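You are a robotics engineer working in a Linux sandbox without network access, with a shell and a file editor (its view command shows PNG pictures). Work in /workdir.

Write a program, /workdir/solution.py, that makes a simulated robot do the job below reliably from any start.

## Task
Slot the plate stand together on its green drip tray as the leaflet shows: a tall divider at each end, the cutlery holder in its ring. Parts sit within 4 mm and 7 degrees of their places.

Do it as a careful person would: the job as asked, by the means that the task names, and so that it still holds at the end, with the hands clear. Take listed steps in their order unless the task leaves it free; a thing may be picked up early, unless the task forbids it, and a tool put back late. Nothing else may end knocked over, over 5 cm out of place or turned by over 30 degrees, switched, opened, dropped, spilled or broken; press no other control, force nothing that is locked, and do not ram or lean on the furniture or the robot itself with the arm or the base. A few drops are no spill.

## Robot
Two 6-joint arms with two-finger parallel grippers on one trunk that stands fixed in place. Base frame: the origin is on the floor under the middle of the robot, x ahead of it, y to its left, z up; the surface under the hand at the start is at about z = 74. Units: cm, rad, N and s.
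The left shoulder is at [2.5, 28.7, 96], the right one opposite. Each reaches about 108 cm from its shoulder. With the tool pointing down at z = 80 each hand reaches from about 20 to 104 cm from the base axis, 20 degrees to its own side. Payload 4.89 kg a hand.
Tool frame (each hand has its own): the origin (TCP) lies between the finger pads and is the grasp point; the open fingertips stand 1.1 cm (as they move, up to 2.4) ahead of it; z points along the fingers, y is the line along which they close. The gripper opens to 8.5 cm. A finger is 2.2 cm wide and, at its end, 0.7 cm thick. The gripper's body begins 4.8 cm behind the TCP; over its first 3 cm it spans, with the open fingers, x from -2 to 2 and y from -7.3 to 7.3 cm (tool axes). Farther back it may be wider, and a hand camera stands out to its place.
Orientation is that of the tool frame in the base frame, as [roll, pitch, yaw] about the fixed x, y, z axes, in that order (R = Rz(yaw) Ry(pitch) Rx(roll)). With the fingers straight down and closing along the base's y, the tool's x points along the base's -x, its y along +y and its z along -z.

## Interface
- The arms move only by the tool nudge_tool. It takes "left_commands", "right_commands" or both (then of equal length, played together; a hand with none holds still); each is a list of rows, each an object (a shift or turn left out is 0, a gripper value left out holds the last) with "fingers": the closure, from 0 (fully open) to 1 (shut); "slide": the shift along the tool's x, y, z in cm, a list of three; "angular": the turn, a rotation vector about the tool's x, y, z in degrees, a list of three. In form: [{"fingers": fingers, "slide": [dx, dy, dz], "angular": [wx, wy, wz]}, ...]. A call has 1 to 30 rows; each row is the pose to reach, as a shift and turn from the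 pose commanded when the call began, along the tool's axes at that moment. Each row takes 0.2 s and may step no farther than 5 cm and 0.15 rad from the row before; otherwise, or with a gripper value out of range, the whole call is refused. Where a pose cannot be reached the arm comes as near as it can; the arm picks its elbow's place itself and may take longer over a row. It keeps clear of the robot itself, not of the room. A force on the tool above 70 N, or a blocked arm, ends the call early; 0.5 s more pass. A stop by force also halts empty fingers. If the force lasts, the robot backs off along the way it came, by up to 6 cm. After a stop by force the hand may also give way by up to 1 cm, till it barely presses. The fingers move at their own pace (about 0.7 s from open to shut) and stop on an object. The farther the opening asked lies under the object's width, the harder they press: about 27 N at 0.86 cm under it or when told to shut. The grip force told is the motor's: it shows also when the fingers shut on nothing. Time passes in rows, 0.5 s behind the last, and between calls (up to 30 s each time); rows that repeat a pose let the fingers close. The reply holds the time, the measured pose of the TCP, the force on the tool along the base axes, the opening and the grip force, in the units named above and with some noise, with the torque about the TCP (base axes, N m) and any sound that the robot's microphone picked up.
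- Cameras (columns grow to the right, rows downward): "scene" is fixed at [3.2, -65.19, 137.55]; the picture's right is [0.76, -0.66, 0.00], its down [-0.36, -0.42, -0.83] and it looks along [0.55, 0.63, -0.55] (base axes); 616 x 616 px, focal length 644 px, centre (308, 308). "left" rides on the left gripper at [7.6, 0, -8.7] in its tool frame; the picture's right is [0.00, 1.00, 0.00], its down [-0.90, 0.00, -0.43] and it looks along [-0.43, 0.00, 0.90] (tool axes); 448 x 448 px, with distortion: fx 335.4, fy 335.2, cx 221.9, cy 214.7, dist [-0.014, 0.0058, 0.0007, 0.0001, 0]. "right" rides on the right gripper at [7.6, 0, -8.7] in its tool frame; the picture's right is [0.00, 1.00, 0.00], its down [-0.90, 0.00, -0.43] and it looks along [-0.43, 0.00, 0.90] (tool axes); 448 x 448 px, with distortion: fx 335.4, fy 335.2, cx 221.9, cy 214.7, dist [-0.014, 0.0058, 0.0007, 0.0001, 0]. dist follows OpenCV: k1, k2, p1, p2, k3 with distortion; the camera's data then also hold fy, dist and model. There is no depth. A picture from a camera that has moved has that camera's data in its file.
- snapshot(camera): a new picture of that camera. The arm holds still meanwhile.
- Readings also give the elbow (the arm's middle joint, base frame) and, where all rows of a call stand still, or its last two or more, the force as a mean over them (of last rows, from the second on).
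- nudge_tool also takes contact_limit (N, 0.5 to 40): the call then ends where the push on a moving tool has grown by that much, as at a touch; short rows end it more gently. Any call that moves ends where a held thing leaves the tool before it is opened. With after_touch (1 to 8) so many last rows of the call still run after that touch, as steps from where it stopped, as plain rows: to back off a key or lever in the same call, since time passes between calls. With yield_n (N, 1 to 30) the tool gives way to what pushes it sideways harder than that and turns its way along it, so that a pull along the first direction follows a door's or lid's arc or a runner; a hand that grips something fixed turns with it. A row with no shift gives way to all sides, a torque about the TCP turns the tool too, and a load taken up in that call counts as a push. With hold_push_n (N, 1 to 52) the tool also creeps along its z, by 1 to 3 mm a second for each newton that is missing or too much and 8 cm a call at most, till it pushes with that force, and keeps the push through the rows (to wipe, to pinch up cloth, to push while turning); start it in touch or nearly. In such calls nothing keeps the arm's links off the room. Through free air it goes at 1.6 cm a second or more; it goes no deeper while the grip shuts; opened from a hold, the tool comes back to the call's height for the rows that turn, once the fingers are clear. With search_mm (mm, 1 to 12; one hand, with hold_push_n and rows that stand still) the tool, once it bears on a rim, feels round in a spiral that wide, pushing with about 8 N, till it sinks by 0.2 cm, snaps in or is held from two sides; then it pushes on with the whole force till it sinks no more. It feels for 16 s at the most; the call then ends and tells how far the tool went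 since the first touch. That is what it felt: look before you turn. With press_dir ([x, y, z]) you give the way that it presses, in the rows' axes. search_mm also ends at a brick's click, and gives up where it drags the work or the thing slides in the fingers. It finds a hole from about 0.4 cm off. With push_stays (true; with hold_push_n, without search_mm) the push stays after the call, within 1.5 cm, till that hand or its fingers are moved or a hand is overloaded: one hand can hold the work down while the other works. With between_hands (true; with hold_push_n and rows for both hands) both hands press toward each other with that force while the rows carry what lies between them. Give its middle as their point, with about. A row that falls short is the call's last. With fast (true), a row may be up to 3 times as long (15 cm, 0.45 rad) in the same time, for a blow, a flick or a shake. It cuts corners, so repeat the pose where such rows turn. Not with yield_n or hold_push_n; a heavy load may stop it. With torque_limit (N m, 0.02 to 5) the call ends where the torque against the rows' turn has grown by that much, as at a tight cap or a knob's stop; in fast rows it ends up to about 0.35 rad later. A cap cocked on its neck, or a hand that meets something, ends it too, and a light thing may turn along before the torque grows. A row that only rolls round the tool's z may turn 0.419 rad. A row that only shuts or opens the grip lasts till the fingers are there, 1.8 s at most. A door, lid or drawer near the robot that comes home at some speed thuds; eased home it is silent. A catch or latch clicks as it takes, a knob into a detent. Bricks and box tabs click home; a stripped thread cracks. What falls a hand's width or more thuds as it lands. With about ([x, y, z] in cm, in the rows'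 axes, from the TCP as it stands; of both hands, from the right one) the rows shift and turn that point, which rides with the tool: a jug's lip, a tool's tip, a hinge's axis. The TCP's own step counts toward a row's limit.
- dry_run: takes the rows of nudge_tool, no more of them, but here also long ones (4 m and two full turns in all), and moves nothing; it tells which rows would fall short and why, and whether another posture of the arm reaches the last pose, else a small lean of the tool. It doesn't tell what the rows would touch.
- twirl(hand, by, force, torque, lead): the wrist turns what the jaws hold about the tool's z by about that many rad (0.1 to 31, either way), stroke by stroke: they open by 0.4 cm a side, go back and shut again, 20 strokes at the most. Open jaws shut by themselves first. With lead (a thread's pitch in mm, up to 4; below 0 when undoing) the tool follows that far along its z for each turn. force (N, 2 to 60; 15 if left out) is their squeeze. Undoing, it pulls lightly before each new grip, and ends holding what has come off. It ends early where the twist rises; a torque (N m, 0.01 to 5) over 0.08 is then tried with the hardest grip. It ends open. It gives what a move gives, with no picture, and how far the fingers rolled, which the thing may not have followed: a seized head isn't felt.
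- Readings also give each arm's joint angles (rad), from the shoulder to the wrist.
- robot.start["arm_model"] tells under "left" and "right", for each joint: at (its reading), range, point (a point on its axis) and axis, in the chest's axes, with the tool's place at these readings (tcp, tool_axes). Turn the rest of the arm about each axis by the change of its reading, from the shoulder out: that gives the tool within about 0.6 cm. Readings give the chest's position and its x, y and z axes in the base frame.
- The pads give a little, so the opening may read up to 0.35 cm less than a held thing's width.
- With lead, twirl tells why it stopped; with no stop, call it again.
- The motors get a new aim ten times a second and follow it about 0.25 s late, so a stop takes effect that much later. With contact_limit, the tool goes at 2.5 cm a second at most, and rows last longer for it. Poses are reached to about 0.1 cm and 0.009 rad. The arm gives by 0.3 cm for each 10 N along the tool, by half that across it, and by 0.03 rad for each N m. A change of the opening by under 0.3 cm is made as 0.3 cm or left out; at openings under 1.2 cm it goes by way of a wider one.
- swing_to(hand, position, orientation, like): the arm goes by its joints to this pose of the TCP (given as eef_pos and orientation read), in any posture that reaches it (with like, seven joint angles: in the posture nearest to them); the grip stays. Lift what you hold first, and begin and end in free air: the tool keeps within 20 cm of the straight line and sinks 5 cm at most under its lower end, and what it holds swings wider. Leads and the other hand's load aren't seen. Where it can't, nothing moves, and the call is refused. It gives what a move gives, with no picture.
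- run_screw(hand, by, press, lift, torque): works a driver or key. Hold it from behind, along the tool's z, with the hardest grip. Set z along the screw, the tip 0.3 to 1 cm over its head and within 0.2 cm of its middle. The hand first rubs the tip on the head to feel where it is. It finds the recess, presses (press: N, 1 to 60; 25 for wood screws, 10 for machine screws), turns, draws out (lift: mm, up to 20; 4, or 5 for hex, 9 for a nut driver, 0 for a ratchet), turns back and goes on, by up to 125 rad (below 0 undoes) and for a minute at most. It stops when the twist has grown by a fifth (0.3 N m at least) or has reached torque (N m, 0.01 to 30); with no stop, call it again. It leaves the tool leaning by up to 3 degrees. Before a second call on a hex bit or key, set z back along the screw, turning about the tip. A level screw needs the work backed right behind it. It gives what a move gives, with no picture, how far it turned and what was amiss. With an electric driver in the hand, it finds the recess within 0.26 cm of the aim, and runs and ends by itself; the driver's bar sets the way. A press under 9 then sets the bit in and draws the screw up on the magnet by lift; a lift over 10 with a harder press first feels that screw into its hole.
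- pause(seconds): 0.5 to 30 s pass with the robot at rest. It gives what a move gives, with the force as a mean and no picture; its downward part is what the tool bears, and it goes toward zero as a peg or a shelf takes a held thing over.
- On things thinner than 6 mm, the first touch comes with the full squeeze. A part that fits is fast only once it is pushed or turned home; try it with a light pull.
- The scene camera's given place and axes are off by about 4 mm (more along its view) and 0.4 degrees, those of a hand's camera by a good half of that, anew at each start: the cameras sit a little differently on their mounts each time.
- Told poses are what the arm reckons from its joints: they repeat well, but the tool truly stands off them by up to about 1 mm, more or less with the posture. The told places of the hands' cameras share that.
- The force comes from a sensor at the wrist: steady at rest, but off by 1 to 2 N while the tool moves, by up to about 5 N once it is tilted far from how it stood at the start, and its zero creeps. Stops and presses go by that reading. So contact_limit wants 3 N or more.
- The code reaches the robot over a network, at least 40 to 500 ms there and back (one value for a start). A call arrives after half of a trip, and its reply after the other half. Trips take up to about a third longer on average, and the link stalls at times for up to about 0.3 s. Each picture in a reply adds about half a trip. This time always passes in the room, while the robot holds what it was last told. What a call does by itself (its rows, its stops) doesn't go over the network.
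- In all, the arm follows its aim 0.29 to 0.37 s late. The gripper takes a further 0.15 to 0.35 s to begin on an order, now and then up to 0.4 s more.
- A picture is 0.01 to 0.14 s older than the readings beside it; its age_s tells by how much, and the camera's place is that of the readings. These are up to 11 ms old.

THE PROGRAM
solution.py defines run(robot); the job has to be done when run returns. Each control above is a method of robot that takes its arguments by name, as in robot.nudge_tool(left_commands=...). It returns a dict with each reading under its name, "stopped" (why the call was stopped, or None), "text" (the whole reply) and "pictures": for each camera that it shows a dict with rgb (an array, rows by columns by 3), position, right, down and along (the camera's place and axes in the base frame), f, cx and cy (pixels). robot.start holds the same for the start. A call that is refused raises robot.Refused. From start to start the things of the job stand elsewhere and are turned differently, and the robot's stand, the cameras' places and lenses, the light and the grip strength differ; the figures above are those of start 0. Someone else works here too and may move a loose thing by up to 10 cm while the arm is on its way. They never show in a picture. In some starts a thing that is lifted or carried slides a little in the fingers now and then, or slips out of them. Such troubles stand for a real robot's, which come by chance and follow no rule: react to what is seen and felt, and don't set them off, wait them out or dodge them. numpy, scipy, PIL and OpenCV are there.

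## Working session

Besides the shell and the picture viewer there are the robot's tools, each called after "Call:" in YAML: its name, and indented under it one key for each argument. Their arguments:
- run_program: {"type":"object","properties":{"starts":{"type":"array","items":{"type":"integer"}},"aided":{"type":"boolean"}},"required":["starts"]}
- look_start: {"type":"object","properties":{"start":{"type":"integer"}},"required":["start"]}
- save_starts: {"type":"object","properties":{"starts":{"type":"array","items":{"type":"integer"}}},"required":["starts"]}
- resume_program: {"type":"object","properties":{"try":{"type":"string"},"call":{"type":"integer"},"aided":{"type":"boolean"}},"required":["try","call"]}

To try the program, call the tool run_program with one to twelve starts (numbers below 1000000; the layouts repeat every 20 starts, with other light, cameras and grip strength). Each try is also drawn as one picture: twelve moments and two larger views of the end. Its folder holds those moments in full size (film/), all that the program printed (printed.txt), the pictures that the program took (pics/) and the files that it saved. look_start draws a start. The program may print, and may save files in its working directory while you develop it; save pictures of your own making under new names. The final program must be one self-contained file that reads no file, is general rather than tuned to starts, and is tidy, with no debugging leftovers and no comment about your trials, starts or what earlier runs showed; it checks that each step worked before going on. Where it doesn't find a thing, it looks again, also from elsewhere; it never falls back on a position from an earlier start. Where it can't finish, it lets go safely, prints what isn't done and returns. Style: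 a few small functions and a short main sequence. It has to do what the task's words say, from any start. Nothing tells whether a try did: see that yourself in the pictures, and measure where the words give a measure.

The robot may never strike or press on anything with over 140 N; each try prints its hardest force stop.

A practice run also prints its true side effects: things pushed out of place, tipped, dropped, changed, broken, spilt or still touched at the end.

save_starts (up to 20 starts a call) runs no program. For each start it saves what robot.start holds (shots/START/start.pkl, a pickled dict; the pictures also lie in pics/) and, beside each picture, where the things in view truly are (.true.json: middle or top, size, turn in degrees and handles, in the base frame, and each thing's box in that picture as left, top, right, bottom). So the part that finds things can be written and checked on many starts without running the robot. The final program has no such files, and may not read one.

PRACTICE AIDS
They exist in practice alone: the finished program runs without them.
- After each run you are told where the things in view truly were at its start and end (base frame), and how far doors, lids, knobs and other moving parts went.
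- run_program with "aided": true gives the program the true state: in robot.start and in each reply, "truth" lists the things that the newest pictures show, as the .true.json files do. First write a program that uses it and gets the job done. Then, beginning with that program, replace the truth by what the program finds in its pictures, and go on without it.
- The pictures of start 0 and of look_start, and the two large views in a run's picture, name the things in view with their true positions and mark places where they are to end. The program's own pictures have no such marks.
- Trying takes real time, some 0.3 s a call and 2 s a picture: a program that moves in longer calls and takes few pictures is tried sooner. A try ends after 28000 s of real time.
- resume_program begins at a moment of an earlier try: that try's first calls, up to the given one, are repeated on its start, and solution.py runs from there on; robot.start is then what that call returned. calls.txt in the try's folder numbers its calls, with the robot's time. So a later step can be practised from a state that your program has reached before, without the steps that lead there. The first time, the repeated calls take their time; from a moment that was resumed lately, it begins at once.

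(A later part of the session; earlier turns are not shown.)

```bash
cd /workdir; cat src/a_geometry.py src/b_kit.py src/c_vision.py
```

```text
"""Slots the plate stand together on its drip tray: rails, tall dividers, low dividers, cutlery holder.

Lengths are in cm, angles in degrees, poses are 4 x 4 matrices. Everything is reckoned in the tray's
frame: the origin lies under the tray's middle, x points to its ring and z up. Parts are found by
fitting their outlines to the edges in the hand cameras' pictures.
"""
from collections import namedtuple
from contextlib import suppress
from functools import lru_cache
from itertools import product

import cv2
import numpy as np
from numpy.linalg import inv, norm
from scipy import ndimage
from scipy.spatial import KDTree
from scipy.spatial.transform import Rotation

# ---------------------------------------------------------------- geometry


def pose(shift=(0, 0, 0), turn=(0, 0, 0)):
    matrix = np.eye(4)
    matrix[:3, :3] = Rotation.from_rotvec(turn, degrees=True).as_matrix()
    matrix[:3, 3] = shift
    return matrix


def turn_of(matrix):
    return Rotation.from_matrix(matrix[:3, :3]).as_rotvec(degrees=True)


def apart(first, second):
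    """The distance and the angle between two poses."""
    way = inv(first) @ second
    return norm(way[:3, 3]), norm(turn_of(way))


def raised(matrix, height):
    return pose([0, 0, height]) @ matrix


def backed(tool, distance):
    return tool @ pose([0, 0, -distance])


def apply(matrix, points):
    return points @ matrix[..., :3, :3].swapaxes(-1, -2) + matrix[..., None, :3, 3]


def unit(vectors):
    return vectors / (norm(vectors, axis=-1, keepdims=True) + 1e-9)


def box(x, y, length, width):
    return np.array([[-1, -1], [1, -1], [1, 1], [-1, 1]]) * [length / 2, width / 2] + [x, y]


def circle(x, y, radius, start=0, stop=350):
    angles = np.radians(np.arange(start, stop + 1, 10))
    return np.c_[x + radius * np.cos(angles), y + radius * np.sin(angles)]


def rounded_box(length, width, radius):
    corners = box(0, 0, length - 2 * radius, width - 2 * radius)
    return np.vstack([circle(*corner, radius, 180 + 90 * i, 270 + 90 * i) for i, corner in enumerate(corners)])


def samples(outline, spacing):
    """Evenly spread points on a closed outline, and its direction at each."""
    ring = np.vstack([outline, outline[:1]])
    steps = np.diff(ring, axis=0)
    run = np.r_[0, np.cumsum(norm(steps, axis=1))]
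    at = np.arange(spacing / 2, run[-1], spacing)
    side = np.searchsorted(run, at) - 1
    directions = unit(steps[side])
    return ring[side] + directions * (at - run[side])[:, None], directions


class Shape:
    """Flat outlines in x and y, pulled out along z from bottom to top."""

    def __init__(self, outlines, bottom, top, spacing=0.4):
        corners = np.vstack(outlines)
        self.low, self.high = np.r_[corners.min(0), bottom], np.r_[corners.max(0), top]
        self.middle, self.marks = (self.low + self.high) / 2, np.array(list(product(*zip(self.low, self.high))))
        self.cell, self.origin = spacing / 10, self.low[:2] - 2 * spacing
        inside = np.zeros(((self.high[:2] + 2 * spacing - self.origin) / self.cell).astype(int)[::-1], np.uint8)
        cv2.fillPoly(inside, [np.round((o - self.origin) / self.cell).astype(np.int32) for o in outlines], 1)
        outer, inner = (cv2.distanceTransform(mask, cv2.DIST_L2, 5) for mask in (1 - inside, inside))
        self.field = (outer - np.maximum(inner - 1, 0)).T * self.cell
        points, directions = map(np.vstack, zip(*(samples(outline, spacing) for outline in outlines)))
        layers = [np.c_[points, np.full(len(points), z)] for z in np.linspace(bottom, top, 2 + int((top - bottom) / spacing))]
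        self.skin, self.rims = np.vstack(layers), np.vstack([layers[-1], layers[0]])
        self.tangents = np.tile(np.c_[directions, np.zeros(len(points))], (2, 1))

    def distance(self, points):
        """Signed distance of points from the shape."""
        cells = (points[..., :2] - self.origin) / self.cell
        near = np.clip(cells, 0, np.array(self.field.shape) - 1)
        flat = self.field[tuple(np.moveaxis(np.round(near).astype(int), -1, 0))] + norm(cells - near, axis=-1) * self.cell
        deep = np.abs(points[..., 2] - self.middle[2]) - (self.high[2] - self.middle[2])
        return np.minimum(np.maximum(flat, deep), 0) + np.hypot(np.maximum(flat, 0), np.maximum(deep, 0))

    def hides(self, points, eye, margin):
        """Which points are hidden from the eye by the shape, grown by the margin."""
        rays = eye - points + 1e-9
        ends = (self.low - margin - points) / rays, (self.high + margin - points) / rays
        first, last = np.minimum(*ends).max(1).clip(min=0), np.maximum(*ends).min(1).clip(max=1)
        hit = first < last
        along = np.linspace(first[hit], last[hit], 16)[..., None]
        hit[hit] = (self.distance(points[hit] + along * rays[hit]) < margin + 0.01).any(0)
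        return hit

    def edges(self, eye):
        """Points and directions of the edges."""
        return self.rims, self.tangents


class Can(Shape):
    """A cylinder with an open top and a lip round each end."""

    def __init__(self, radius, height):
        super().__init__([circle(0, 0, radius)], 0, height)
        self.radius, self.marks, top = radius, np.array([[0, 0, 0], [0, 0, height]]), self.rims[:, 2] > 0
        lips, mouth = (self.rims * [1 + by / radius, 1 + by / radius, 1] for by in (0.1, -0.13))
        self.rims, self.tangents = np.vstack([lips, mouth[top]]), np.vstack([self.tangents, self.tangents[top]])

    def edges(self, eye):
        """The rims, and the two flanks as the eye sees them."""
        spread = np.arccos(self.radius / max(norm(eye[:2]), self.radius))
        heights = np.arange(self.low[2] + 0.3, self.high[2], 0.4)
        flanks = np.array([[self.radius * np.cos(a), self.radius * np.sin(a), z]
                           for a in np.arctan2(eye[1], eye[0]) + np.array([-spread, spread]) for z in heights])
        return np.vstack([self.rims, flanks]), np.vstack([self.tangents, np.tile([0, 0, 1], (len(flanks), 1))])


class Balls(Shape):
    """A string of equal balls."""

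    def __init__(self, centres, radius):
        self.centres, self.radius = KDTree(centres), radius
        self.low, self.high = centres.min(0) - radius, centres.max(0) + radius
        self.middle = (self.low + self.high) / 2

    def distance(self, points):
        return self.centres.query(points)[0] - self.radius


def in_sight(points, eye, solids, margin):
    """Which points none of the (shape, pose) solids hides from the eye."""
    seen = np.ones(len(points), bool)
    for shape, place in solids:
        into = inv(place)
        seen[seen] = ~shape.hides(apply(into, points[seen]), into[:3] @ [*eye, 1], margin)
    return seen


def clearance(points, solids, enough=3.0):
    """How far each point is from the nearest of the (shape, pose) solids, counted up to enough."""
    room = np.full(points.shape[:-1], enough)
    for shape, place in solids:
        local = (points - place[:3, 3]) @ place[:3, :3]
        near = (np.abs(local - shape.middle) < shape.high - shape.middle + enough).all(-1)
        if near.any():
            room[near] = np.minimum(room[near], shape.distance(local[near]))
    return room


# ---------------------------------------------------------------- the kit and the hands

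HERE = np.eye(4)
BOARD_HEIGHT = 75.2


def divider(height):
    angles = np.radians(np.arange(0, 91, 5))
    shoulder = np.c_[7.5 * np.cos(angles) ** 0.58, height - 3.5 + 3.5 * np.sin(angles) ** 0.62]
    half = np.vstack([[[3.95, 0], [3.95, 1.8], [5.05, 1.8], [5.05, 0], [7.5, 0]], shoulder[:-1]])
    return Shape([np.vstack([half, [[0, height]], half[::-1] * [-1, 1]])], -0.4, 0.4)


def rail():
    slot = np.array([[0.65, 4.4], [0.45, 4.2], [0.45, 2.6], [-0.45, 2.6], [-0.45, 4.2], [-0.65, 4.4]])
    slots = [slot + [x, 0] for x in np.arange(10.5, -11, -3)]
    return Shape([np.vstack([[[-12.3, 4.4], [-12.3, 0], [12.3, 0], [12.3, 4.4]], *slots])], -0.5, 0.5)


def standing(x, y, z, heading):
    return pose([x, y, z], [0, 0, heading]) @ pose(turn=[90, 0, 0])


def both(value):
    return -value, value


RAIL, TALL, LOW = rail(), divider(11.5), divider(7.5)
HOLDER = Can(2.8, 9.5)
NAMES = {RAIL: 'rail', TALL: 'tall divider', LOW: 'low divider', HOLDER: 'cutlery holder'}
SEAT_DEPTH = {RAIL: 1.3, TALL: 3.6, LOW: 3.6, HOLDER: 1.4}

# The places of the parts in the finished stand, in the leaflet's order, and in the board's racks.
SEATS = [(RAIL, standing(-3.6, y, 0.4, 0)) for y in (4.5, -4.5)] \
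    + [(TALL, standing(x, 0, 1.2, 90)) for x in (-14.1, 6.9)] \
    + [(LOW, standing(x, 0, 1.2, 90)) for x in np.arange(3.9, -12, -3)] \
    + [(HOLDER, pose([13.3, 0, 0.4]))]
RACKS = [(RAIL, standing(0, y, 0, 0)) for y in (-13.5, -18)] \
    + [(TALL, standing(x, 2, 0, 90)) for x in (22.5, 27)] \
    + [(LOW, standing(x, -2, 0, 90)) for x in range(-21, -37, -3)]

BOARD = Shape([box(0, -4, 76, 34)], -1.2, 0, 1)
RIM = Shape([rounded_box(34.9, 17.4, 1.35), rounded_box(34.5, 17, 1.15)], 0, 1.6, 0.6)
RING = Shape([circle(13.3, 0, 3.43), circle(13.3, 0, 3)], 0, 1.8)
GUIDES = Shape([box(x - 3.6, y + side, 2, 0.35) for x, y, side in product(both(9), both(4.5), both(0.88))]
               + [box(x - 3.6, y, 0.35, 1.6) for x, y in product(both(12.6), both(4.5))], 0, 1.7)
BLOCKS = [Shape([box(x, y, 3, 0.8) for x, y in product(both(14), both(9.3))]
                + [box(x, 0, 0.8, 3) for x in both(18.05)], 0, 1),
          Shape([box(x, place[1, 3] + side, 2, 0.5) for (_, place), x, side in product(RACKS[:2], both(9), both(0.8))], 0, 1.4),
          Shape([box(place[0, 3] + side, place[1, 3], 0.45, 2) for (_, place), side in product(RACKS[2:], both(0.68))], 0, 2.6)]
FLOOR, TABLE = Shape([rounded_box(34.5, 17, 1.15)], 0, 0.4, 2), Shape([box(0, 0, 200, 120)], -20, -1.2, 10)
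LANDMARKS = [(shape, HERE) for shape in (BOARD, RIM, RING, GUIDES)]
FIXTURES = [(shape, HERE) for shape in (*BLOCKS, FLOOR, TABLE)]
LEAFLET_SPACE = (Shape([np.array([[15, -2], [60, -2], [60, 28], [23, 28]])], -55, 8, 2), standing(0, 0, 0, 90))

CAMERA = pose([7.6, 0, -8.7], [0, -25.5, 0]) @ pose(turn=[0, 0, 90])
WRIST = [(Shape([circle(0, 0, 3.9)], -20, -7.8, 1.5), HERE), (Shape([box(0, 0, 3, 3)], -3, 0, 1), CAMERA)]
SHUT, WIDE_OPEN = 0.1, 8.5


def fingertip(gap):
    """How far the fingertips stand ahead of the tool's origin."""
    return np.sqrt(5.7 ** 2 - (gap / 2 - 0.67) ** 2) - 3.3


@lru_cache(None)
def gripper(gap):
    """The solids of a hand in its tool frame: fingers, their links, palm, wrist and camera."""
    side, tip = gap / 2, fingertip(gap)
    finger = np.array([[0, 0], [0.7, 0], [0.7, -0.6], [1.35, -0.6], [1.35, -3.8], [1.75, -4.15], [3, -4.5],
                       [3, -5.2], [0.2, -5.2], [0.2, -3.8], [0, -3.8]]) + [side, tip]
    links = np.array([[0.6 + 0.3 * side, -4.8], finger[8], [side + 3.4, tip - 5.2], [6 + 0.3 * side, -6.2 + 0.4 * side],
                      [6.2 + 0.2 * side, -7 - 0.5 * side], [3.9, -9.2]])
    across = standing(0, 0, 0, 90)
    return [(Shape([finger, finger * [-1, 1]], -1.1, 1.1), across),
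            (Shape([np.vstack([links, links[::-1] * [-1, 1]])], -1.9, 1.9, 0.7), across), *WRIST]


@lru_cache(None)
def hand_points(gap):
    """Points on a hand's surface, and the room that each needs around it."""
    pieces = [apply(place, shape.skin) for shape, place in gripper(gap)]
    return np.vstack(pieces), np.repeat([0.14, 0.4, 1, 1], [len(piece) for piece in pieces])


# ---------------------------------------------------------------- seeing

GRAIN = 3.0
FAINT = 3.0  # the contrast, in grains, of an edge that is half believed
CLEAR = 4.0
ANYHOW = [1, 1, 1, 10, 10, 10]  # how far a guessed pose may be off, in shift and turn
SLID = [1, 1, 0.02, 0.1, 0.1, 3]
IN_HAND = [0.5, 0.03, 1, 0.3, 10, 0.3]
SET_UP = [1, 1, 0.1, 0.01, 0.01, 2, 0.2, 0.2, 0.5, 0.1, 0.1, 0.1]  # the same for the tray, then for a camera on its hand
NUDGED = [0.2, 0.2, 1e-4, 1e-4, 1e-4, 0.03] + [1e-4] * 6
REACHES = (9, 9, 7, 7, 5, 5), (5, 5, 4, 3, 3), (2, 2, 1.5, 1, 1)  # how far, in pixels, each step of a fit looks for edges
Sighting = namedtuple('Sighting', 'evidence share pose')


def edge_tensor(image):
    """Each pixel's structure tensor (xx, xy, yy), without soft shadows and in units of the picture's grain."""
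    grey = image.mean(2, keepdims=True)
    def tensor(blur):
        dx, dy = (cv2.Scharr(cv2.GaussianBlur(2 * image - grey, (0, 0), blur), -1, *order) for order in ((1, 0), (0, 1)))
        return np.dstack([(dx * dx).sum(2), (dx * dy).sum(2), (dy * dy).sum(2)])
    fine, soft = tensor(0.9), tensor(2.5)
    sharpness = 1 - np.sqrt((soft[..., 0] + soft[..., 2]) / (fine[..., 0] + fine[..., 2] + 1e-3))
    fine *= (sharpness.clip(min=0) ** 2 / (cv2.GaussianBlur(grey, (0, 0), 4) + 25))[..., None]
    return fine / max(np.median(fine[..., 0] + fine[..., 2]), GRAIN)


class View:
    """One picture: its edge strengths and the pose of the camera that took it."""

    def __init__(self, picture, arm, hands):
        self.picture, self.hands = picture, hands
        self.told = np.vstack([np.c_[picture['right'], picture['down'], picture['along'], picture['position']], HERE[3]])
        self.tensor = edge_tensor(picture['rgb'].astype(np.float32))
        self.pose = inv(arm.site) @ self.told @ arm.mount

    def rays(self, pixels):
        """The directions, in the camera's frame, that show at the pixels."""
        lens = [[self.picture['f'], 0, self.picture['cx']], [0, self.picture['fy'], self.picture['cy']], [0, 0, 1]]
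        flat = cv2.undistortPoints(pixels[:, None].astype(float), np.array(lens), np.array(self.picture['dist']))
        return np.c_[flat[:, 0], np.ones(len(pixels))]

    def pixels(self, points):
        """Pixels of points that are given in the camera's frame."""
        k1, k2, p1, p2, k3 = self.picture['dist']
        x, y = np.moveaxis((points[..., :2] / points[..., 2:].clip(min=0.5)).clip(-2, 2), -1, 0)
        r = x * x + y * y
        gain = 1 + r * (k1 + r * (k2 + r * k3))
        x, y = x * gain + 2 * p1 * x * y + p2 * (r + 2 * x * x), y * gain + 2 * p2 * x * y + p1 * (r + 2 * y * y)
        return np.stack([self.picture['cx'] + self.picture['f'] * x, self.picture['cy'] + self.picture['fy'] * y], -1)

    def strength(self, pixels, normals):
        """How strong an edge with the given normals is at the pixels (points by offsets)."""
        xx, xy, yy = np.moveaxis(cv2.remap(self.tensor, pixels.astype(np.float32), None, cv2.INTER_CUBIC), -1, 0)
        a, b = normals[:, :1], normals[:, 1:]
        across = a * a * xx + 2 * a * b * xy + b * b * yy
        return np.sqrt(np.maximum(across - 2 * (xx + yy - across), 0))

    def visible(self, points, solids):
        camera = self.pose
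        pixels = self.pixels(apply(inv(camera), points))
        seen = ((pixels > 4) & (pixels < np.array(self.tensor.shape[1::-1]) - 5)).all(1)
        for margin, group in ((-0.04, solids), (0.15, self.hands)):
            seen[seen] = in_sight(points[seen], camera[:3, 3], group, margin)
        return seen

    def edges(self, solids, others):
        """The visible edge points of the solids, and their directions."""
        found = []
        for shape, place in solids:
            points, tangents = shape.edges((inv(place) @ self.pose)[:3, 3])
            found.append(np.c_[apply(place, points), tangents @ place[:3, :3].T])
        found = np.vstack(found)
        found = found[self.visible(found[:, :3], [*solids, *others])]
        return found[:, :3], found[:, 3:]

    def match(self, into_camera, points, tangents, reach):
        """For each edge point: its pixel, its normal, the way to the best edge near it, and a weight."""
        local = apply(into_camera, points)
        pixels = self.pixels(local)
        along = self.pixels(local + 0.01 * tangents @ into_camera[:3, :3].T) - pixels
        normals = unit(along) @ [[0, 1], [-1, 0]]
        offsets = np.arange(-2.5 * reach - 0.5, 2.5 * reach + 0.6, 0.5)
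        profile = self.strength(pixels[:, None] + offsets[:, None] * normals[:, None], normals)
        left, middle, right = profile[:, :-2], profile[:, 1:-1], profile[:, 2:]
        worth = (middle > left) * (middle >= right) * middle ** 2 / (middle ** 2 + FAINT ** 2)
        best = np.arange(len(points)), (worth * np.exp(-0.5 * (offsets[1:-1] / reach) ** 2)).argmax(1)
        way = offsets[1:-1][best[1]] + 0.25 * (right - left)[best] / np.maximum((2 * middle - left - right)[best], 1e-6)
        size = np.minimum(norm(along, axis=1) * local[:, 2] / self.picture['f'] * 100, 1)
        return pixels, normals, way.clip(-3 * reach, 3 * reach), worth[best], size


def fit(views, edges, into_camera, spread, reaches):
    """The parameters of into_camera(view, parameters) that lay each view's edges on those of its picture."""
    values = np.zeros(len(spread))
    for reach in reaches:
        normal = np.diag(1 / np.square(spread))
        pull = -normal @ values
        for view, (points, tangents) in zip(views, edges):
            if len(points):
                pixels, normals, way, worth, size = view.match(into_camera(view, values), points, tangents, reach)
                moved = [view.pixels(apply(into_camera(view, values + step), points)) for step in np.eye(len(values)) * 1e-3]
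                slopes = ((np.array(moved) - pixels) * normals).sum(2) * 1e3
                weights = worth * size / (reach ** 2 + way ** 2)
                normal = normal + slopes * weights @ slopes.T
                pull = pull + slopes @ (weights * way)
        values = values + np.linalg.solve(normal, pull)
    return values


def support(views, edges):
    """The share of the edges that the pictures bear out, and how many edge points were in sight."""
    total = count = 0
    for view, (points, tangents) in zip(views, edges):
        if len(points):
            _, _, way, worth, size = view.match(inv(view.pose), points, tangents, 1)
            total, count = total + (size * worth * np.exp(-0.5 * way ** 2)).sum(), count + size.sum()
    return total / max(count, 1), count


def refine(shape, guess, views, others, spread, frame=None):
    """Fits a part to the views, starting from a guess that may be off by the spread, along the frame's axes."""
    frame = pose(apply(guess, shape.middle[None])[0]) if frame is None else frame
    for reaches in REACHES[1:]:
        edges = [view.edges([(shape, guess)], others) for view in views]
        def motion(values):
            return frame @ pose(values[:3], values[3:]) @ inv(frame)
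        guess = motion(fit(views, edges, lambda view, values: inv(view.pose) @ motion(values), spread, reaches)) @ guess
    share, count = support(views, [view.edges([(shape, guess)], others) for view in views])
    return Sighting(count * (share - 0.3), share, guess)


def best_of(sightings, share=0.5):
    """The pose that the pictures bear out best, or None if they bear out less than the share of its edges."""
    best = max(sightings, key=lambda sighting: sighting.evidence, default=None)
    return best.pose if best and best.share > share and best.evidence > 8 else None


def calibrate(arm, views, solids, others, spread, rounds):
    """Fits the tray's place and the camera's seat on the hand to an arm's views, if they bear the solids out."""
    site, mount = arm.site, arm.mount
    def corrected(values):
        return site @ pose(values[:3], values[3:6]), mount @ pose(values[6:9], values[9:])
    def into_camera(view, values):
        new_site, new_mount = corrected(values)
        return inv(view.told @ new_mount) @ new_site
    for reaches in rounds:
        edges = [view.edges(solids, others) for view in views]
        site, mount = corrected(fit(views, edges, into_camera, spread, reaches))
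        for view in views:
            view.pose = inv(site) @ view.told @ mount
    share, count = support(views, edges)
    agreed = share > 0.5 and count > 80
    if agreed:
        arm.site, arm.mount = site, mount
    for view in views:
        view.pose = inv(arm.site) @ view.told @ arm.mount
    return agreed


def green_tray(view):
    """The tray's pose in the base frame, from its colour; None if the view doesn't show all of it."""
    red, green, blue = np.moveaxis(cv2.GaussianBlur(view.picture['rgb'].astype(float), (0, 0), 1.5), -1, 0)
    labels, count = ndimage.label((green > 1.35 * red + 4) & (green > 1.08 * blue + 3))
    for label in 1 + np.flatnonzero(np.bincount(labels.ravel())[1:] > 2000):
        rays = view.rays(np.argwhere(labels == label)[:, ::-1]) @ view.told[:3, :3].T
        spots = view.told[:3, 3] + rays * ((BOARD_HEIGHT + 1.4 - view.told[2, 3]) / rays[:, 2:])
        middle, size, heading = cv2.minAreaRect(spots[:, :2].astype(np.float32))
        if abs(max(size) - 35) < 2 and abs(min(size) - 17.5) < 2:
            site = pose([*middle, BOARD_HEIGHT], [0, 0, heading + 90 * (size[0] < size[1])])
            ring, tangents = RING.edges(None)
            def ring_shows(site):
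                return view.match(inv(view.told) @ site, ring, tangents, 4)[3].mean()
            return max(site, site @ pose(turn=[0, 0, 180]), key=ring_shows)


def stray_edges(view, solids):
    """The edges in a view that no known solid explains: their pixels, and the planes in which they lie."""
    xx, xy, yy = np.moveaxis(view.tensor, -1, 0)
    angle, contrast = np.arctan2(2 * xy, xx - yy) / 2, np.hypot(2 * xy, xx - yy) ** 0.5
    pixels = np.argwhere(contrast > CLEAR)[:, ::-1]
    normals = np.c_[np.cos(angle[contrast > CLEAR]), np.sin(angle[contrast > CLEAR])]
    around = (pixels[:, None] + normals[:, None] * [[-1], [0], [1]]).astype(np.float32)
    crest = np.vstack([cv2.remap(contrast, chunk, None, cv2.INTER_LINEAR) for chunk in np.array_split(around, 8)])
    known = np.zeros(contrast.shape, np.uint8)
    points, tangents = view.edges(solids[:-2], solids[-2:])
    dashes = view.pixels(apply(inv(view.pose), points[:, None] + tangents[:, None] * [[-0.35], [0.35]]))
    cv2.polylines(known, np.round(dashes).astype(np.int32), False, 1, 2)
    keep = (crest.argmax(1) == 1) & (known[pixels[:, 1], pixels[:, 0]] == 0)
    pixels, normals = pixels[keep], normals[keep]
    rays, beside = (view.rays(p) @ view.pose[:3, :3].T for p in (pixels, pixels + normals @ [[0, 1], [-1, 0]]))
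    free = view.visible(view.pose[:3, 3] + 25 * rays, [])
    return pixels[free], rays[free], unit(np.cross(rays, beside))[free]


def edge_cloud(views, solids):
    """Points and directions in space on which the stray edges of several views agree."""
    strays = [stray_edges(view, solids) for view in views]
    maps = []
    for view, (pixels, _, planes) in zip(views, strays):
        index = np.full(view.tensor.shape[1::-1], -1)
        index[tuple(pixels.T)] = np.arange(len(pixels))
        distance, nearest = ndimage.distance_transform_edt(index < 0, return_indices=True)
        maps.append(planes[index[tuple(nearest)]] * np.exp(-(distance / 1.8) ** 2)[..., None])
    cloud = []
    for view, (_, rays, _) in zip(views, strays):
        eye, rays = view.pose[:3, 3], rays[rays[:, 2] < -0.3][::2, None]
        points = eye + rays * (np.arange(-1.2, 17, 0.12)[:, None] - eye[2]) / rays[..., 2:]
        planes = []
        for other, planes_at in zip(views, maps):
            pixels = np.round(other.pixels(apply(inv(other.pose), points))).astype(int)
            planes.append(planes_at[tuple(np.moveaxis(pixels.clip(0, np.array(planes_at.shape[:2]) - 1), -1, 0))])
        planes = np.stack(planes, 2)
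        votes = np.square(planes).sum((2, 3))
        likely = votes > 2.4
        spread, axes = np.linalg.eigh(planes[likely].swapaxes(1, 2) @ planes[likely])
        score, directions = np.zeros(votes.shape), np.zeros(points.shape)
        score[likely], directions[likely] = votes[likely] - 60 * spread[:, 0], axes[..., 0]
        best = np.arange(len(score)), score.argmax(1)
        cloud.append(np.c_[points[best], directions[best]][score[best] > 2.4])
    cloud = np.vstack(cloud)
    cloud = cloud[(clearance(cloud[:, :3], [*solids, LEAFLET_SPACE]) > 0.3) & (np.abs(cloud[:, :2]) < [60, 35]).all(1)]
    return cloud[:, :3], cloud[:, 3:]


def proposals(shape, points, directions, count=12):
    """Poses that lay much of the part's outline on the cloud, each drawn from a pair of its points."""
    if len(points) < 20:
        return []
    corner, cell = np.array([-62, -37, -3]), 0.25
    near = np.zeros((496, 296, 88), np.float32)
    near[tuple(((points - corner) / cell).astype(int).T)] = 1
    near = ndimage.gaussian_filter(ndimage.maximum_filter(near, 2), 1).clip(max=0.3)
    first, second = np.random.default_rng(0).integers(len(points), size=(2, 30000))
    span = points[second] - points[first]
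    normal = np.cross(directions[first], span)
    good = (norm(normal, axis=1) > 2.5) & (norm(span, axis=1) < 14) & (np.abs((unit(normal) * directions[second]).sum(1)) < 0.15)
    def frames(origins, along, normals):
        matrices = np.tile(HERE, (len(origins), 1, 1))
        matrices[:, :3] = np.stack([along, np.cross(normals, along), normals, origins], -1)
        return matrices
    pairs = frames(points[first], directions[first], unit(normal))[good][:1500]
    up = np.tile([0, 0, 1], (len(shape.rims), 1))
    anchors = np.vstack([frames(shape.rims, sign * shape.tangents, up) for sign in both(1)])
    anchors = anchors[::len(up) // 3] if shape is HOLDER else anchors
    partners = apply(anchors[None], apply(inv(pairs), points[second][good][:1500, None])[:, None])[:, :, 0]
    pair, anchor = np.nonzero(np.abs(shape.distance(partners * [1, 1, 0] + [0, 0, shape.middle[2]]) + 0.1) < 0.15) \
        if shape is not HOLDER else np.nonzero(np.abs(norm(partners[..., :2], axis=-1) - shape.radius) < 0.3)
    poses = pairs[pair] @ inv(anchors)[anchor]
    def worth(batch):
        cells = ((apply(batch, shape.rims[::2]) - corner) / cell).astype(int).clip(0, np.array(near.shape) - 1)
        return near[tuple(np.moveaxis(cells, -1, 0))].sum(1)
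    poses = poses[np.argsort(-np.concatenate([worth(batch) for batch in np.array_split(poses, 20)]))]
    chosen = []
    for place in poses[:2000]:
        if len(chosen) < count and all(mismatch(shape, place, other) > 2 for other in chosen):
            chosen.append(place)
    return chosen


@lru_cache(None)
def symmetries(shape):
    turns = [[0, 0, angle] for angle in range(0, 360, 15)] if shape is HOLDER else [[0, 0, 0], [0, 180, 0]]
    return np.array([pose(turn=turn) for turn in turns])


def mismatch(shape, first, second):
    """How far a part's corners lie apart in two poses; a difference in height counts double."""
    ways = apply(first @ symmetries(shape), shape.marks) - apply(second, shape.marks)
    return norm(ways * [1, 1, 2], axis=-1).max(1).min()


def mouth_up(place, views, others):
    """The holder's pose with its open end where the views show the holes of its inner wall."""
    def grain(height):
        disc = apply(place, np.c_[np.vstack([circle(0, 0, r) for r in (0.6, 1.2, 1.8)]), np.full(108, height)])
        values = [view.tensor[tuple(view.pixels(apply(inv(view.pose), disc[view.visible(disc, [*others, (HOLDER, place)])]))
                                    .astype(int).T[::-1])] for view in views]
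        values = np.vstack(values)
        return np.mean(values[:, 0] + values[:, 2] > FAINT ** 2) if len(values) > 50 else 0.25
    return place if grain(9.6) > grain(-0.1) else place @ pose([0, 0, 9.5], [180, 0, 0])


def detect(shape, guesses, views, others):
    """The pose in which a part rests among the other solids, from the guesses and the views' stray edges."""
    sightings = [refine(shape, guess, views, others, ANYHOW)
                 for guess in [*guesses, *proposals(shape, *edge_cloud(views, others))]]
    resting = [s for s in sightings if -0.35 < clearance(apply(s.pose, shape.skin), others).min() < 0.4]
    place = best_of(s for s in resting if s.share > 0.58 and s.evidence > 60)
    return mouth_up(place, views, others) if shape is HOLDER and place is not None else place
```

```bash
cd /workdir; cat src/d_arm.py src/e_plan.py
```

```text
# ---------------------------------------------------------------- moving

HOVER = 7.5  # how far back from a grasp the hand waits
UPPER_ARM, FOREARM, WRIST_OFFSET, WRIST_LINK, HAND_LENGTH, ARM_RADIUS = 42.5, 39.2, 13.4, 10, 24.2, 6
HANGING = Rotation.from_euler('y', np.pi)


class Trouble(Exception):
    """A step didn't work out; it may on another try."""


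class OutOfReach(Trouble):
    """An arm can't get to a pose, though it has touched nothing."""


class Part:
    """A loose part: where it was last known, whether that is in doubt, and the arm and grasp that hold it."""

    def __init__(self, shape, place, doubtful=False):
        self.shape, self.pose, self.doubtful, self.arm, self.grasp = shape, place, doubtful, None, None
        self.misses = []  # tool poses from which it could not be taken

    def nearest(self, places):
        """The one among the (shape, pose) places in which the part sits, if any."""
        near = (place for shape, place in places if shape is self.shape and mismatch(shape, place, self.pose) < 1.2)
        return next(near, None)

    def seen_at(self, place):
        self.doubtful = place is None
        if not self.doubtful:
            self.pose = place
            seat = self.nearest(SEATS)
            self.pose = place if seat is None else seat

    @property
    def middle(self):
        return self.pose[:3] @ [*self.shape.middle, 1]

    @property
    def seated(self):
        return any(self.pose is seat for _, seat in SEATS)

    @property
    def racked(self):
        return self.nearest(RACKS) is not None


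class Linkage:
    """The geometry of an arm, for arrays of tool poses in the tray's frame."""

    def __init__(self, shoulder):
        self.shoulder, self.sign, self.site = shoulder, np.sign(shoulder[1]), pose([0, 0, BOARD_HEIGHT])

    def solve(self, tools):
        """The arm's bearing and the hand's pitch, swing and twist in rad, then the two ends of the wrist's link.

        The ends are complex numbers in the upright plane of the arm: how far out and up from the shoulder.
        """
        tools = self.site @ tools.reshape(-1, 4, 4)
        x, y, z = ((tools @ [0, 0, -HAND_LENGTH, 1])[:, :3] - self.shoulder).T
        out = np.sqrt(np.maximum(x * x + y * y - WRIST_OFFSET ** 2, 1))
        bearing = np.arctan2(y, x) + self.sign * np.arctan2(WRIST_OFFSET, out)
        hand = Rotation.from_euler('z', -bearing[:, None]) * Rotation.from_matrix(tools[:, :3, :3]) * HANGING
        angles = np.c_[bearing, hand.as_euler('YXZ')]
        return angles, out + 1j * z - WRIST_LINK * np.exp(-1j * angles[:, 1]), out + 1j * z

    def strain(self, tools):
        """How awkward the tool poses are: stretched, tilted or twisted; infinite where the arm can't take them."""
        angles, knuckle, wrist = self.solve(tools)
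        span, tilt = np.abs(knuckle), np.arccos(-tools[..., 2, 2].clip(-1, 1))
        cost = 0.01 * (span - 25) + 0.3 * np.maximum(span - 76, 0) + 0.6 * (tilt + tilt ** 2) + 0.1 * angles[:, 3] ** 2
        possible = (span > 25) & (span < 81) & (wrist.real > 25) & (np.abs(angles) < [1.3, 1.7, 1.2, 2.85]).all(1)
        return np.where(possible, cost, np.inf)

    def bones(self, tools):
        """Points along the middle of the arm, from the elbow to the wrist."""
        angles, knuckle, wrist = self.solve(tools)
        cosine = (np.abs(knuckle) ** 2 + UPPER_ARM ** 2 - FOREARM ** 2) / (2 * UPPER_ARM * np.abs(knuckle))
        elbow = UPPER_ARM * np.exp(1j * (np.angle(knuckle) + np.arccos(cosine.clip(-1, 1))))
        joints = []
        for joint, inward in ((elbow, 0), (knuckle, 0), (knuckle, WRIST_OFFSET), (wrist, WRIST_OFFSET)):
            level = (joint.real - 1j * self.sign * inward) * np.exp(1j * angles[:, 0])
            joints.append(np.c_[level.real, level.imag, joint.imag] + self.shoulder)
        return apply(inv(self.site), np.linspace(joints[:-1], joints[1:], 8).reshape(-1, 3))

    def sweep(self, start, goal, spacing):
        """Tool poses along a straight line, on which the joints of the wrist turn evenly."""
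        first, last = self.solve(np.array([start, goal]))[0]
        count = int(max(apart(start, goal)[0] / spacing, np.abs(last - first).sum() / 0.14)) + 2
        tools, angles = np.linspace(start, goal, count), np.linspace(first, last, count)
        turns = Rotation.from_euler('z', angles[:, :1]) * Rotation.from_euler('YXZ', angles[:, 1:]) * HANGING
        tools[:, :3, :3] = self.site[:3, :3].T @ turns.as_matrix()
        return tools

    def vantage(self, target, heading, slant, distance):
        """The tool pose that points the camera at the target; the heading counts from straight ahead, inward."""
        at = pose(apply(self.site, np.array([target]))[0], [0, 0, -self.sign * heading]) @ pose(turn=[0, 180 - slant, 0])
        return inv(self.site) @ at @ pose([-3, 0, -distance], [0, 0, 90]) @ inv(CAMERA)


class Arm(Linkage):
    """One arm, steered in the tray's frame."""

    def __init__(self, robot, side):
        super().__init__(np.add(robot.start['chest position'], robot.start['arm_model'][side]['point'][0]))
        self.robot, self.side, self.mount, self.load, self.other = robot, side, HERE, None, None
        self.read(robot.start)
        self.aim, self.stopped = self.told, None

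    def read(self, reply):
        turn = Rotation.from_euler('xyz', reply[self.side + '_orientation']).as_rotvec(degrees=True)
        self.told, self.gap = pose(reply[self.side + '_eef_pos'], turn), round(reply[self.side + '_finger_gap'], 1)
        if self.load:
            self.load.pose = self.pose @ inv(self.load.grasp.pose)

    @property
    def pose(self):
        return inv(self.site) @ self.told

    def solids(self, at=None):
        at = self.pose if at is None else at
        return [(shape, at @ place) for shape, place in gripper(self.gap)] + [(Balls(self.bones(at), ARM_RADIUS), HERE)]

    def look(self):
        picture = self.robot.snapshot(camera=self.side)['pictures'][self.side]
        return View(picture, self, self.solids()[:2] + self.other.solids())

    def send(self, rows, **guard):
        """Plays the rows and tells whether they ran freely; raises Trouble if either hand has lost its load."""
        reply = self.robot.nudge_tool(**{self.side + '_commands': rows}, **guard)
        for arm in (self, self.other):
            arm.read(reply)
        self.stopped = reply['stopped']
        if self.stopped:
            self.aim = self.told
        for arm in (self, self.other):
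            if arm.load and abs(arm.gap - arm.load.grasp.width) > 0.45:
                part, self.aim = arm.unload(), self.told
                raise Trouble(f'the {NAMES[part.shape]} slipped out of the {arm.side} hand')
        return not self.stopped

    def unload(self):
        part, self.load = self.load, None
        part.arm, part.doubtful = None, True
        return part

    def grip(self, gap):
        return self.send([dict(fingers=1 - gap / WIDE_OPEN)])

    def is_at(self, goal, slack):
        distance, angle = apart(goal, self.pose)
        return distance < slack and angle < 0.6 + 2 * slack

    def move(self, goal, gap=None, step=4, **guard):
        """Goes straight to the goal; tells whether the hand got there."""
        fingers = {} if gap is None else dict(fingers=1 - gap / WIDE_OPEN)
        path = self.sweep(inv(self.site) @ self.aim, goal, step)[1:]
        for leg in np.array_split(path, len(path) // 23 + 1):
            ways = inv(self.aim) @ self.site @ leg
            rows = [dict(slide=way[:3, 3].tolist(), angular=turn_of(way).tolist(), **fingers) for way in ways]
            freely = self.send(rows + rows[-1:], **guard)
            self.aim = self.site @ leg[-1] if freely and self.is_at(leg[-1], 0.08) else self.told
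            if not (freely and self.is_at(leg[-1], 1.2)):
                return False
        return True

    def go(self, goal, **how):
        if not self.move(goal, **how):
            raise (Trouble if self.stopped else OutOfReach)(f'the {self.side} hand was held up on its way')

    def settle(self, goal):
        if not self.is_at(goal, 0.06):
            self.go(goal)

    def withdraw(self, grasp):
        self.grip(grasp.opening)
        self.go(backed(self.pose, HOVER), step=1.5)

    def feel_down(self):
        """Feels round for the hole under the load, and pushes the load gently into it."""
        self.send([dict(slide=[0, 0, 0])], hold_push_n=8, search_mm=4, press_dir=(-self.told[2, :3]).tolist())
        self.aim = self.told


# ---------------------------------------------------------------- choosing grasps and ways

Grasp = namedtuple('Grasp', 'pose width opening cost')  # the pose is the tool's, in the part's frame
Plan = namedtuple('Plan', 'cost arm grasp')

# Where a plate that lies flat can be pinched by its edges: x, y, direction of closing, span, and room for the fingers.
BY_NOTCH = [(x, 0.45, 0, 2.45, 0.4) for x in both(6.275)] + [(0, 0.45, 0, 7.9, 0.4)]
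PINCHES = {RAIL: [(x, 2.2, 90, 4.4, 1.2) for x in range(-9, 10, 3)],
           LOW: [(x, 3.73, 90, 7.45, 1.05) for x in (-2.5, 0, 2.5)] + BY_NOTCH,
           TALL: BY_NOTCH}


def face_grasps(shape):
    width, tip = 2 * shape.high[2], fingertip(1)
    pad = np.array([[x, 0, tip - z] for x in (-0.8, 0, 0.8) for z in np.arange(0.2, 3.75, 0.37)])
    spots = list(product(1.5 * np.arange(-7, 8), np.arange(shape.high[1] - 1.6, 0.6, -0.5), [0]))
    for lean in (0, *both(8), *both(16), *both(25), *both(35), *both(48), *range(60, 301, 20)):
        tools = np.tile(standing(0, 0, 0, lean) @ pose([0, 0, -tip]), (len(spots), 1, 1))
        tools[:, :3, 3] += spots
        cover = (shape.distance(apply(tools, pad)) < 0).mean(1)
        shallow = shape.distance(apply(tools, np.array([[0, 0, tip - 4.8]])))[:, 0] > 0
        for tool, share in zip(tools[shallow & (cover > 0.35)], cover[shallow & (cover > 0.35)]):
            lever = apply(tool, pad).mean(0) - shape.middle
            yield Grasp(tool, width, width + 0.9, 3 * (1 - share) + 0.35 * abs(lever[0]) + 0.1 * norm(lever))


def edge_grasps(shape):
    for (x, y, direction, span, slack), side, roll in product(PINCHES[shape], both(90), (0, 12, 24, 36)):
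        width = span * np.cos(np.radians(roll)) + 2 * shape.high[2] * np.sin(np.radians(roll))
        edge = pose([x, y, shape.high[2]], [0, 0, direction + side]) @ pose([0, span / 2, 0], [roll, 0, 0])
        for flip, lean, depth in product((0, 180), (0, *both(15), *both(30)), (0.4, 0.6, 1.2)):
            if not (roll and slack < 1 or flip and not roll):
                tool = edge @ pose([0, -width / 2, 0], [0, 0, flip]) @ pose(turn=[0, 180 + lean, 0])
                cost = 5 - depth + 0.15 * norm(shape.middle - [x, y, 0]) + 0.05 * (abs(lean) + roll) + 0.3 / slack
                yield Grasp(backed(tool, fingertip(width) - depth), width, round(min(width + slack, WIDE_OPEN), 1), cost)


@lru_cache(None)
def grasps(shape):
    """All the ways to hold a part, the best first."""
    if shape is HOLDER:
        found = [Grasp(pose([0, 0, height], [0, 180 + lean, 0]), 5.8, WIDE_OPEN, 0.2 * abs(height - 4.5))
                 for height in (2.5, 4.5, 6.5, 7.5) for lean in range(-165, 181, 15)]
    else:
        found = [*face_grasps(shape), *edge_grasps(shape)]
    return sorted((grasp for grasp in found if hand_fits(grasp.pose, grasp.opening, [(shape, HERE)])),
                  key=lambda grasp: grasp.cost)


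def hand_fits(tool, gap, solids, extra=0):
    points, needs = hand_points(gap)
    points = apply(tool, points)
    return all((clearance(points, [solid], 1.5 + extra) >= needs + extra).all() for solid in solids)


def has_room(arm, tool, gap, solids, extra=0):
    return hand_fits(tool, gap, solids, extra) and clearance(arm.bones(tool), solids, 10).min() > ARM_RADIUS + 0.2 + extra


def tool_poses(arm, shape, grasp, places):
    """The tool poses, with their costs, at which the grasp holds the part in any of the (pose, cost) places."""
    tools = (np.array([place for place, _ in places])[:, None] @ symmetries(shape) @ grasp.pose).reshape(-1, 4, 4)
    costs = arm.strain(np.vstack([tools, raised(tools, 10)])).reshape(2, -1).mean(0)
    costs += np.repeat([cost for _, cost in places], len(symmetries(shape)))
    return [(costs[i], tools[i]) for i in np.argsort(costs) if costs[i] < np.inf]


def first_free(arm, options, gap, solids):
    return next(((cost, tool) for cost, tool in options if has_room(arm, tool, gap, solids)), (np.inf, None))


def plan(arm, part, start, places, solids, in_the_way=()):
    """The best grasp in which the arm can take a part at start and bring it to one of the places."""
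    best = Plan(np.inf, arm, None)
    for grasp in grasps(part.shape):
        if grasp.cost >= best.cost:
            break
        picks = tool_poses(arm, part.shape, grasp, [(start, grasp.cost)])
        picks = [(cost, tool) for cost, tool in picks if cost < best.cost]
        cost, pick = first_free(arm, picks, grasp.opening, [*in_the_way, *solids[::-1]])
        if pick is not None:
            cost += 3 * sum(np.less(apart(pick, miss), (2, 15)).all() for miss in part.misses)
            drops = [option for option in tool_poses(arm, part.shape, grasp, places) if cost + option[0] < best.cost]
            cost += first_free(arm, drops, grasp.opening, solids)[0]
            if cost < best.cost:
                best = Plan(cost, arm, grasp._replace(pose=inv(start) @ pick))
    return best


def cheapest(plans):
    return min((found for found in plans if found.grasp), key=lambda found: found.cost, default=None)


def seat_places(shape, seat, spare=0):
    """A seat, and the heights from which a part slides home in it where the hand has no room to follow."""
    return [(raised(seat, rise), 0.3 * rise) for rise in np.arange(0, SEAT_DEPTH[shape] - 0.7 - spare, 0.2)]


@lru_cache(None)
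def offers(shape, sign):
    """Poses, in the base frame, in which a hand can hold a part out with its top towards the other hand."""
    upright = pose(turn=[0 if shape is HOLDER else 90, 0, 0]) @ pose(-shape.middle)
    return [(pose([58, 0, 102], [0, 0, heading]) @ pose(turn=[sign * lean, 0, 0]) @ pose(turn=[0, 0, spin]) @ upright,
             0.02 * lean + 0.01 * abs(heading))
            for lean, heading, spin in product((25, 45, 65, 85), (0, *both(30)), range(0, 180, 30))]


def meeting_places(arm, shape):
    return [(inv(arm.site) @ place, cost) for place, cost in offers(shape, arm.sign)]


def way_into_the_open(part, solids):
    """The level shift along which a part can slide and after which it has the most room above it."""
    rims = apply(part.pose, part.shape.rims)
    def merit(way):
        blocked = clearance(rims + [0, 0, 0.3] + np.linspace(0.2 * way, way, 9)[:, None], solids).min() < -0.1
        overhang = BOARD.distance((rims + way) * [1, 1, 0]).max()
        in_vain = sum(norm(part.middle + way - miss[:3, 3]) < 2 for miss in part.misses)
        return clearance(rims + way + [0, 0, 5], solids, 8).mean() - 5 * blocked - 2 * overhang - 3 * in_vain
    return max((length * np.r_[way, 0] for way in circle(0, 0, 1)[::3] for length in (3, 6)), key=merit)


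def touch_from_above(part, arms, near, way, solids):
    """An arm and a tool pose that set the shut fingertips on a part, near a point, with room to follow the way."""
    plumbs = apply(part.pose, np.vstack([part.shape.middle, part.shape.rims]))[:, None].repeat(220, 1)
    plumbs[..., 2] = np.linspace(20, -2, 220)
    spots = plumbs[np.arange(len(plumbs)), (clearance(plumbs, [(part.shape, part.pose)]) < 0.1).argmax(1)]
    for spot in sorted(spots, key=lambda spot: norm((spot - near)[:2])):
        tools = [pose(spot + [0, 0, fingertip(SHUT)], [0, 0, heading]) @ pose(turn=[0, 180, 0]) for heading in range(0, 360, 45)]
        for arm, tool in sorted(product(arms, tools), key=lambda option: option[0].strain(option[1])):
            if arm.strain(tool) < np.inf and all(has_room(arm, pose(way * share) @ tool, SHUT, solids) for share in (0, 0.5, 1)):
                return arm, tool
    raise Trouble(f'neither hand can get at the {NAMES[part.shape]}')


def route(arm, goal, body, solids, overhead):
    """The lowest way up, across and down on which the arm and the body (points in the tool frame) stay clear."""
    def is_clear(start, end, around, margin):
        tools = arm.sweep(start, end, 2)
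        return clearance(arm.bones(tools), around, 10).min() > ARM_RADIUS \
            and all(clearance(apply(tool, body), around, 2).min() > margin for tool in tools)
    for height in np.arange(min(arm.pose[2, 3], goal[2, 3]), 50, 0.8):
        up, over = (raised(end, max(height - end[2, 3], 0)) for end in (arm.pose, goal))
        if is_clear(up, over, solids + overhead, 1.6) and is_clear(arm.pose, up, overhead, 0) \
                and is_clear(over, goal, overhead, 0):
            return up, over
    raise OutOfReach(f'the {arm.side} hand found no clear way')
```

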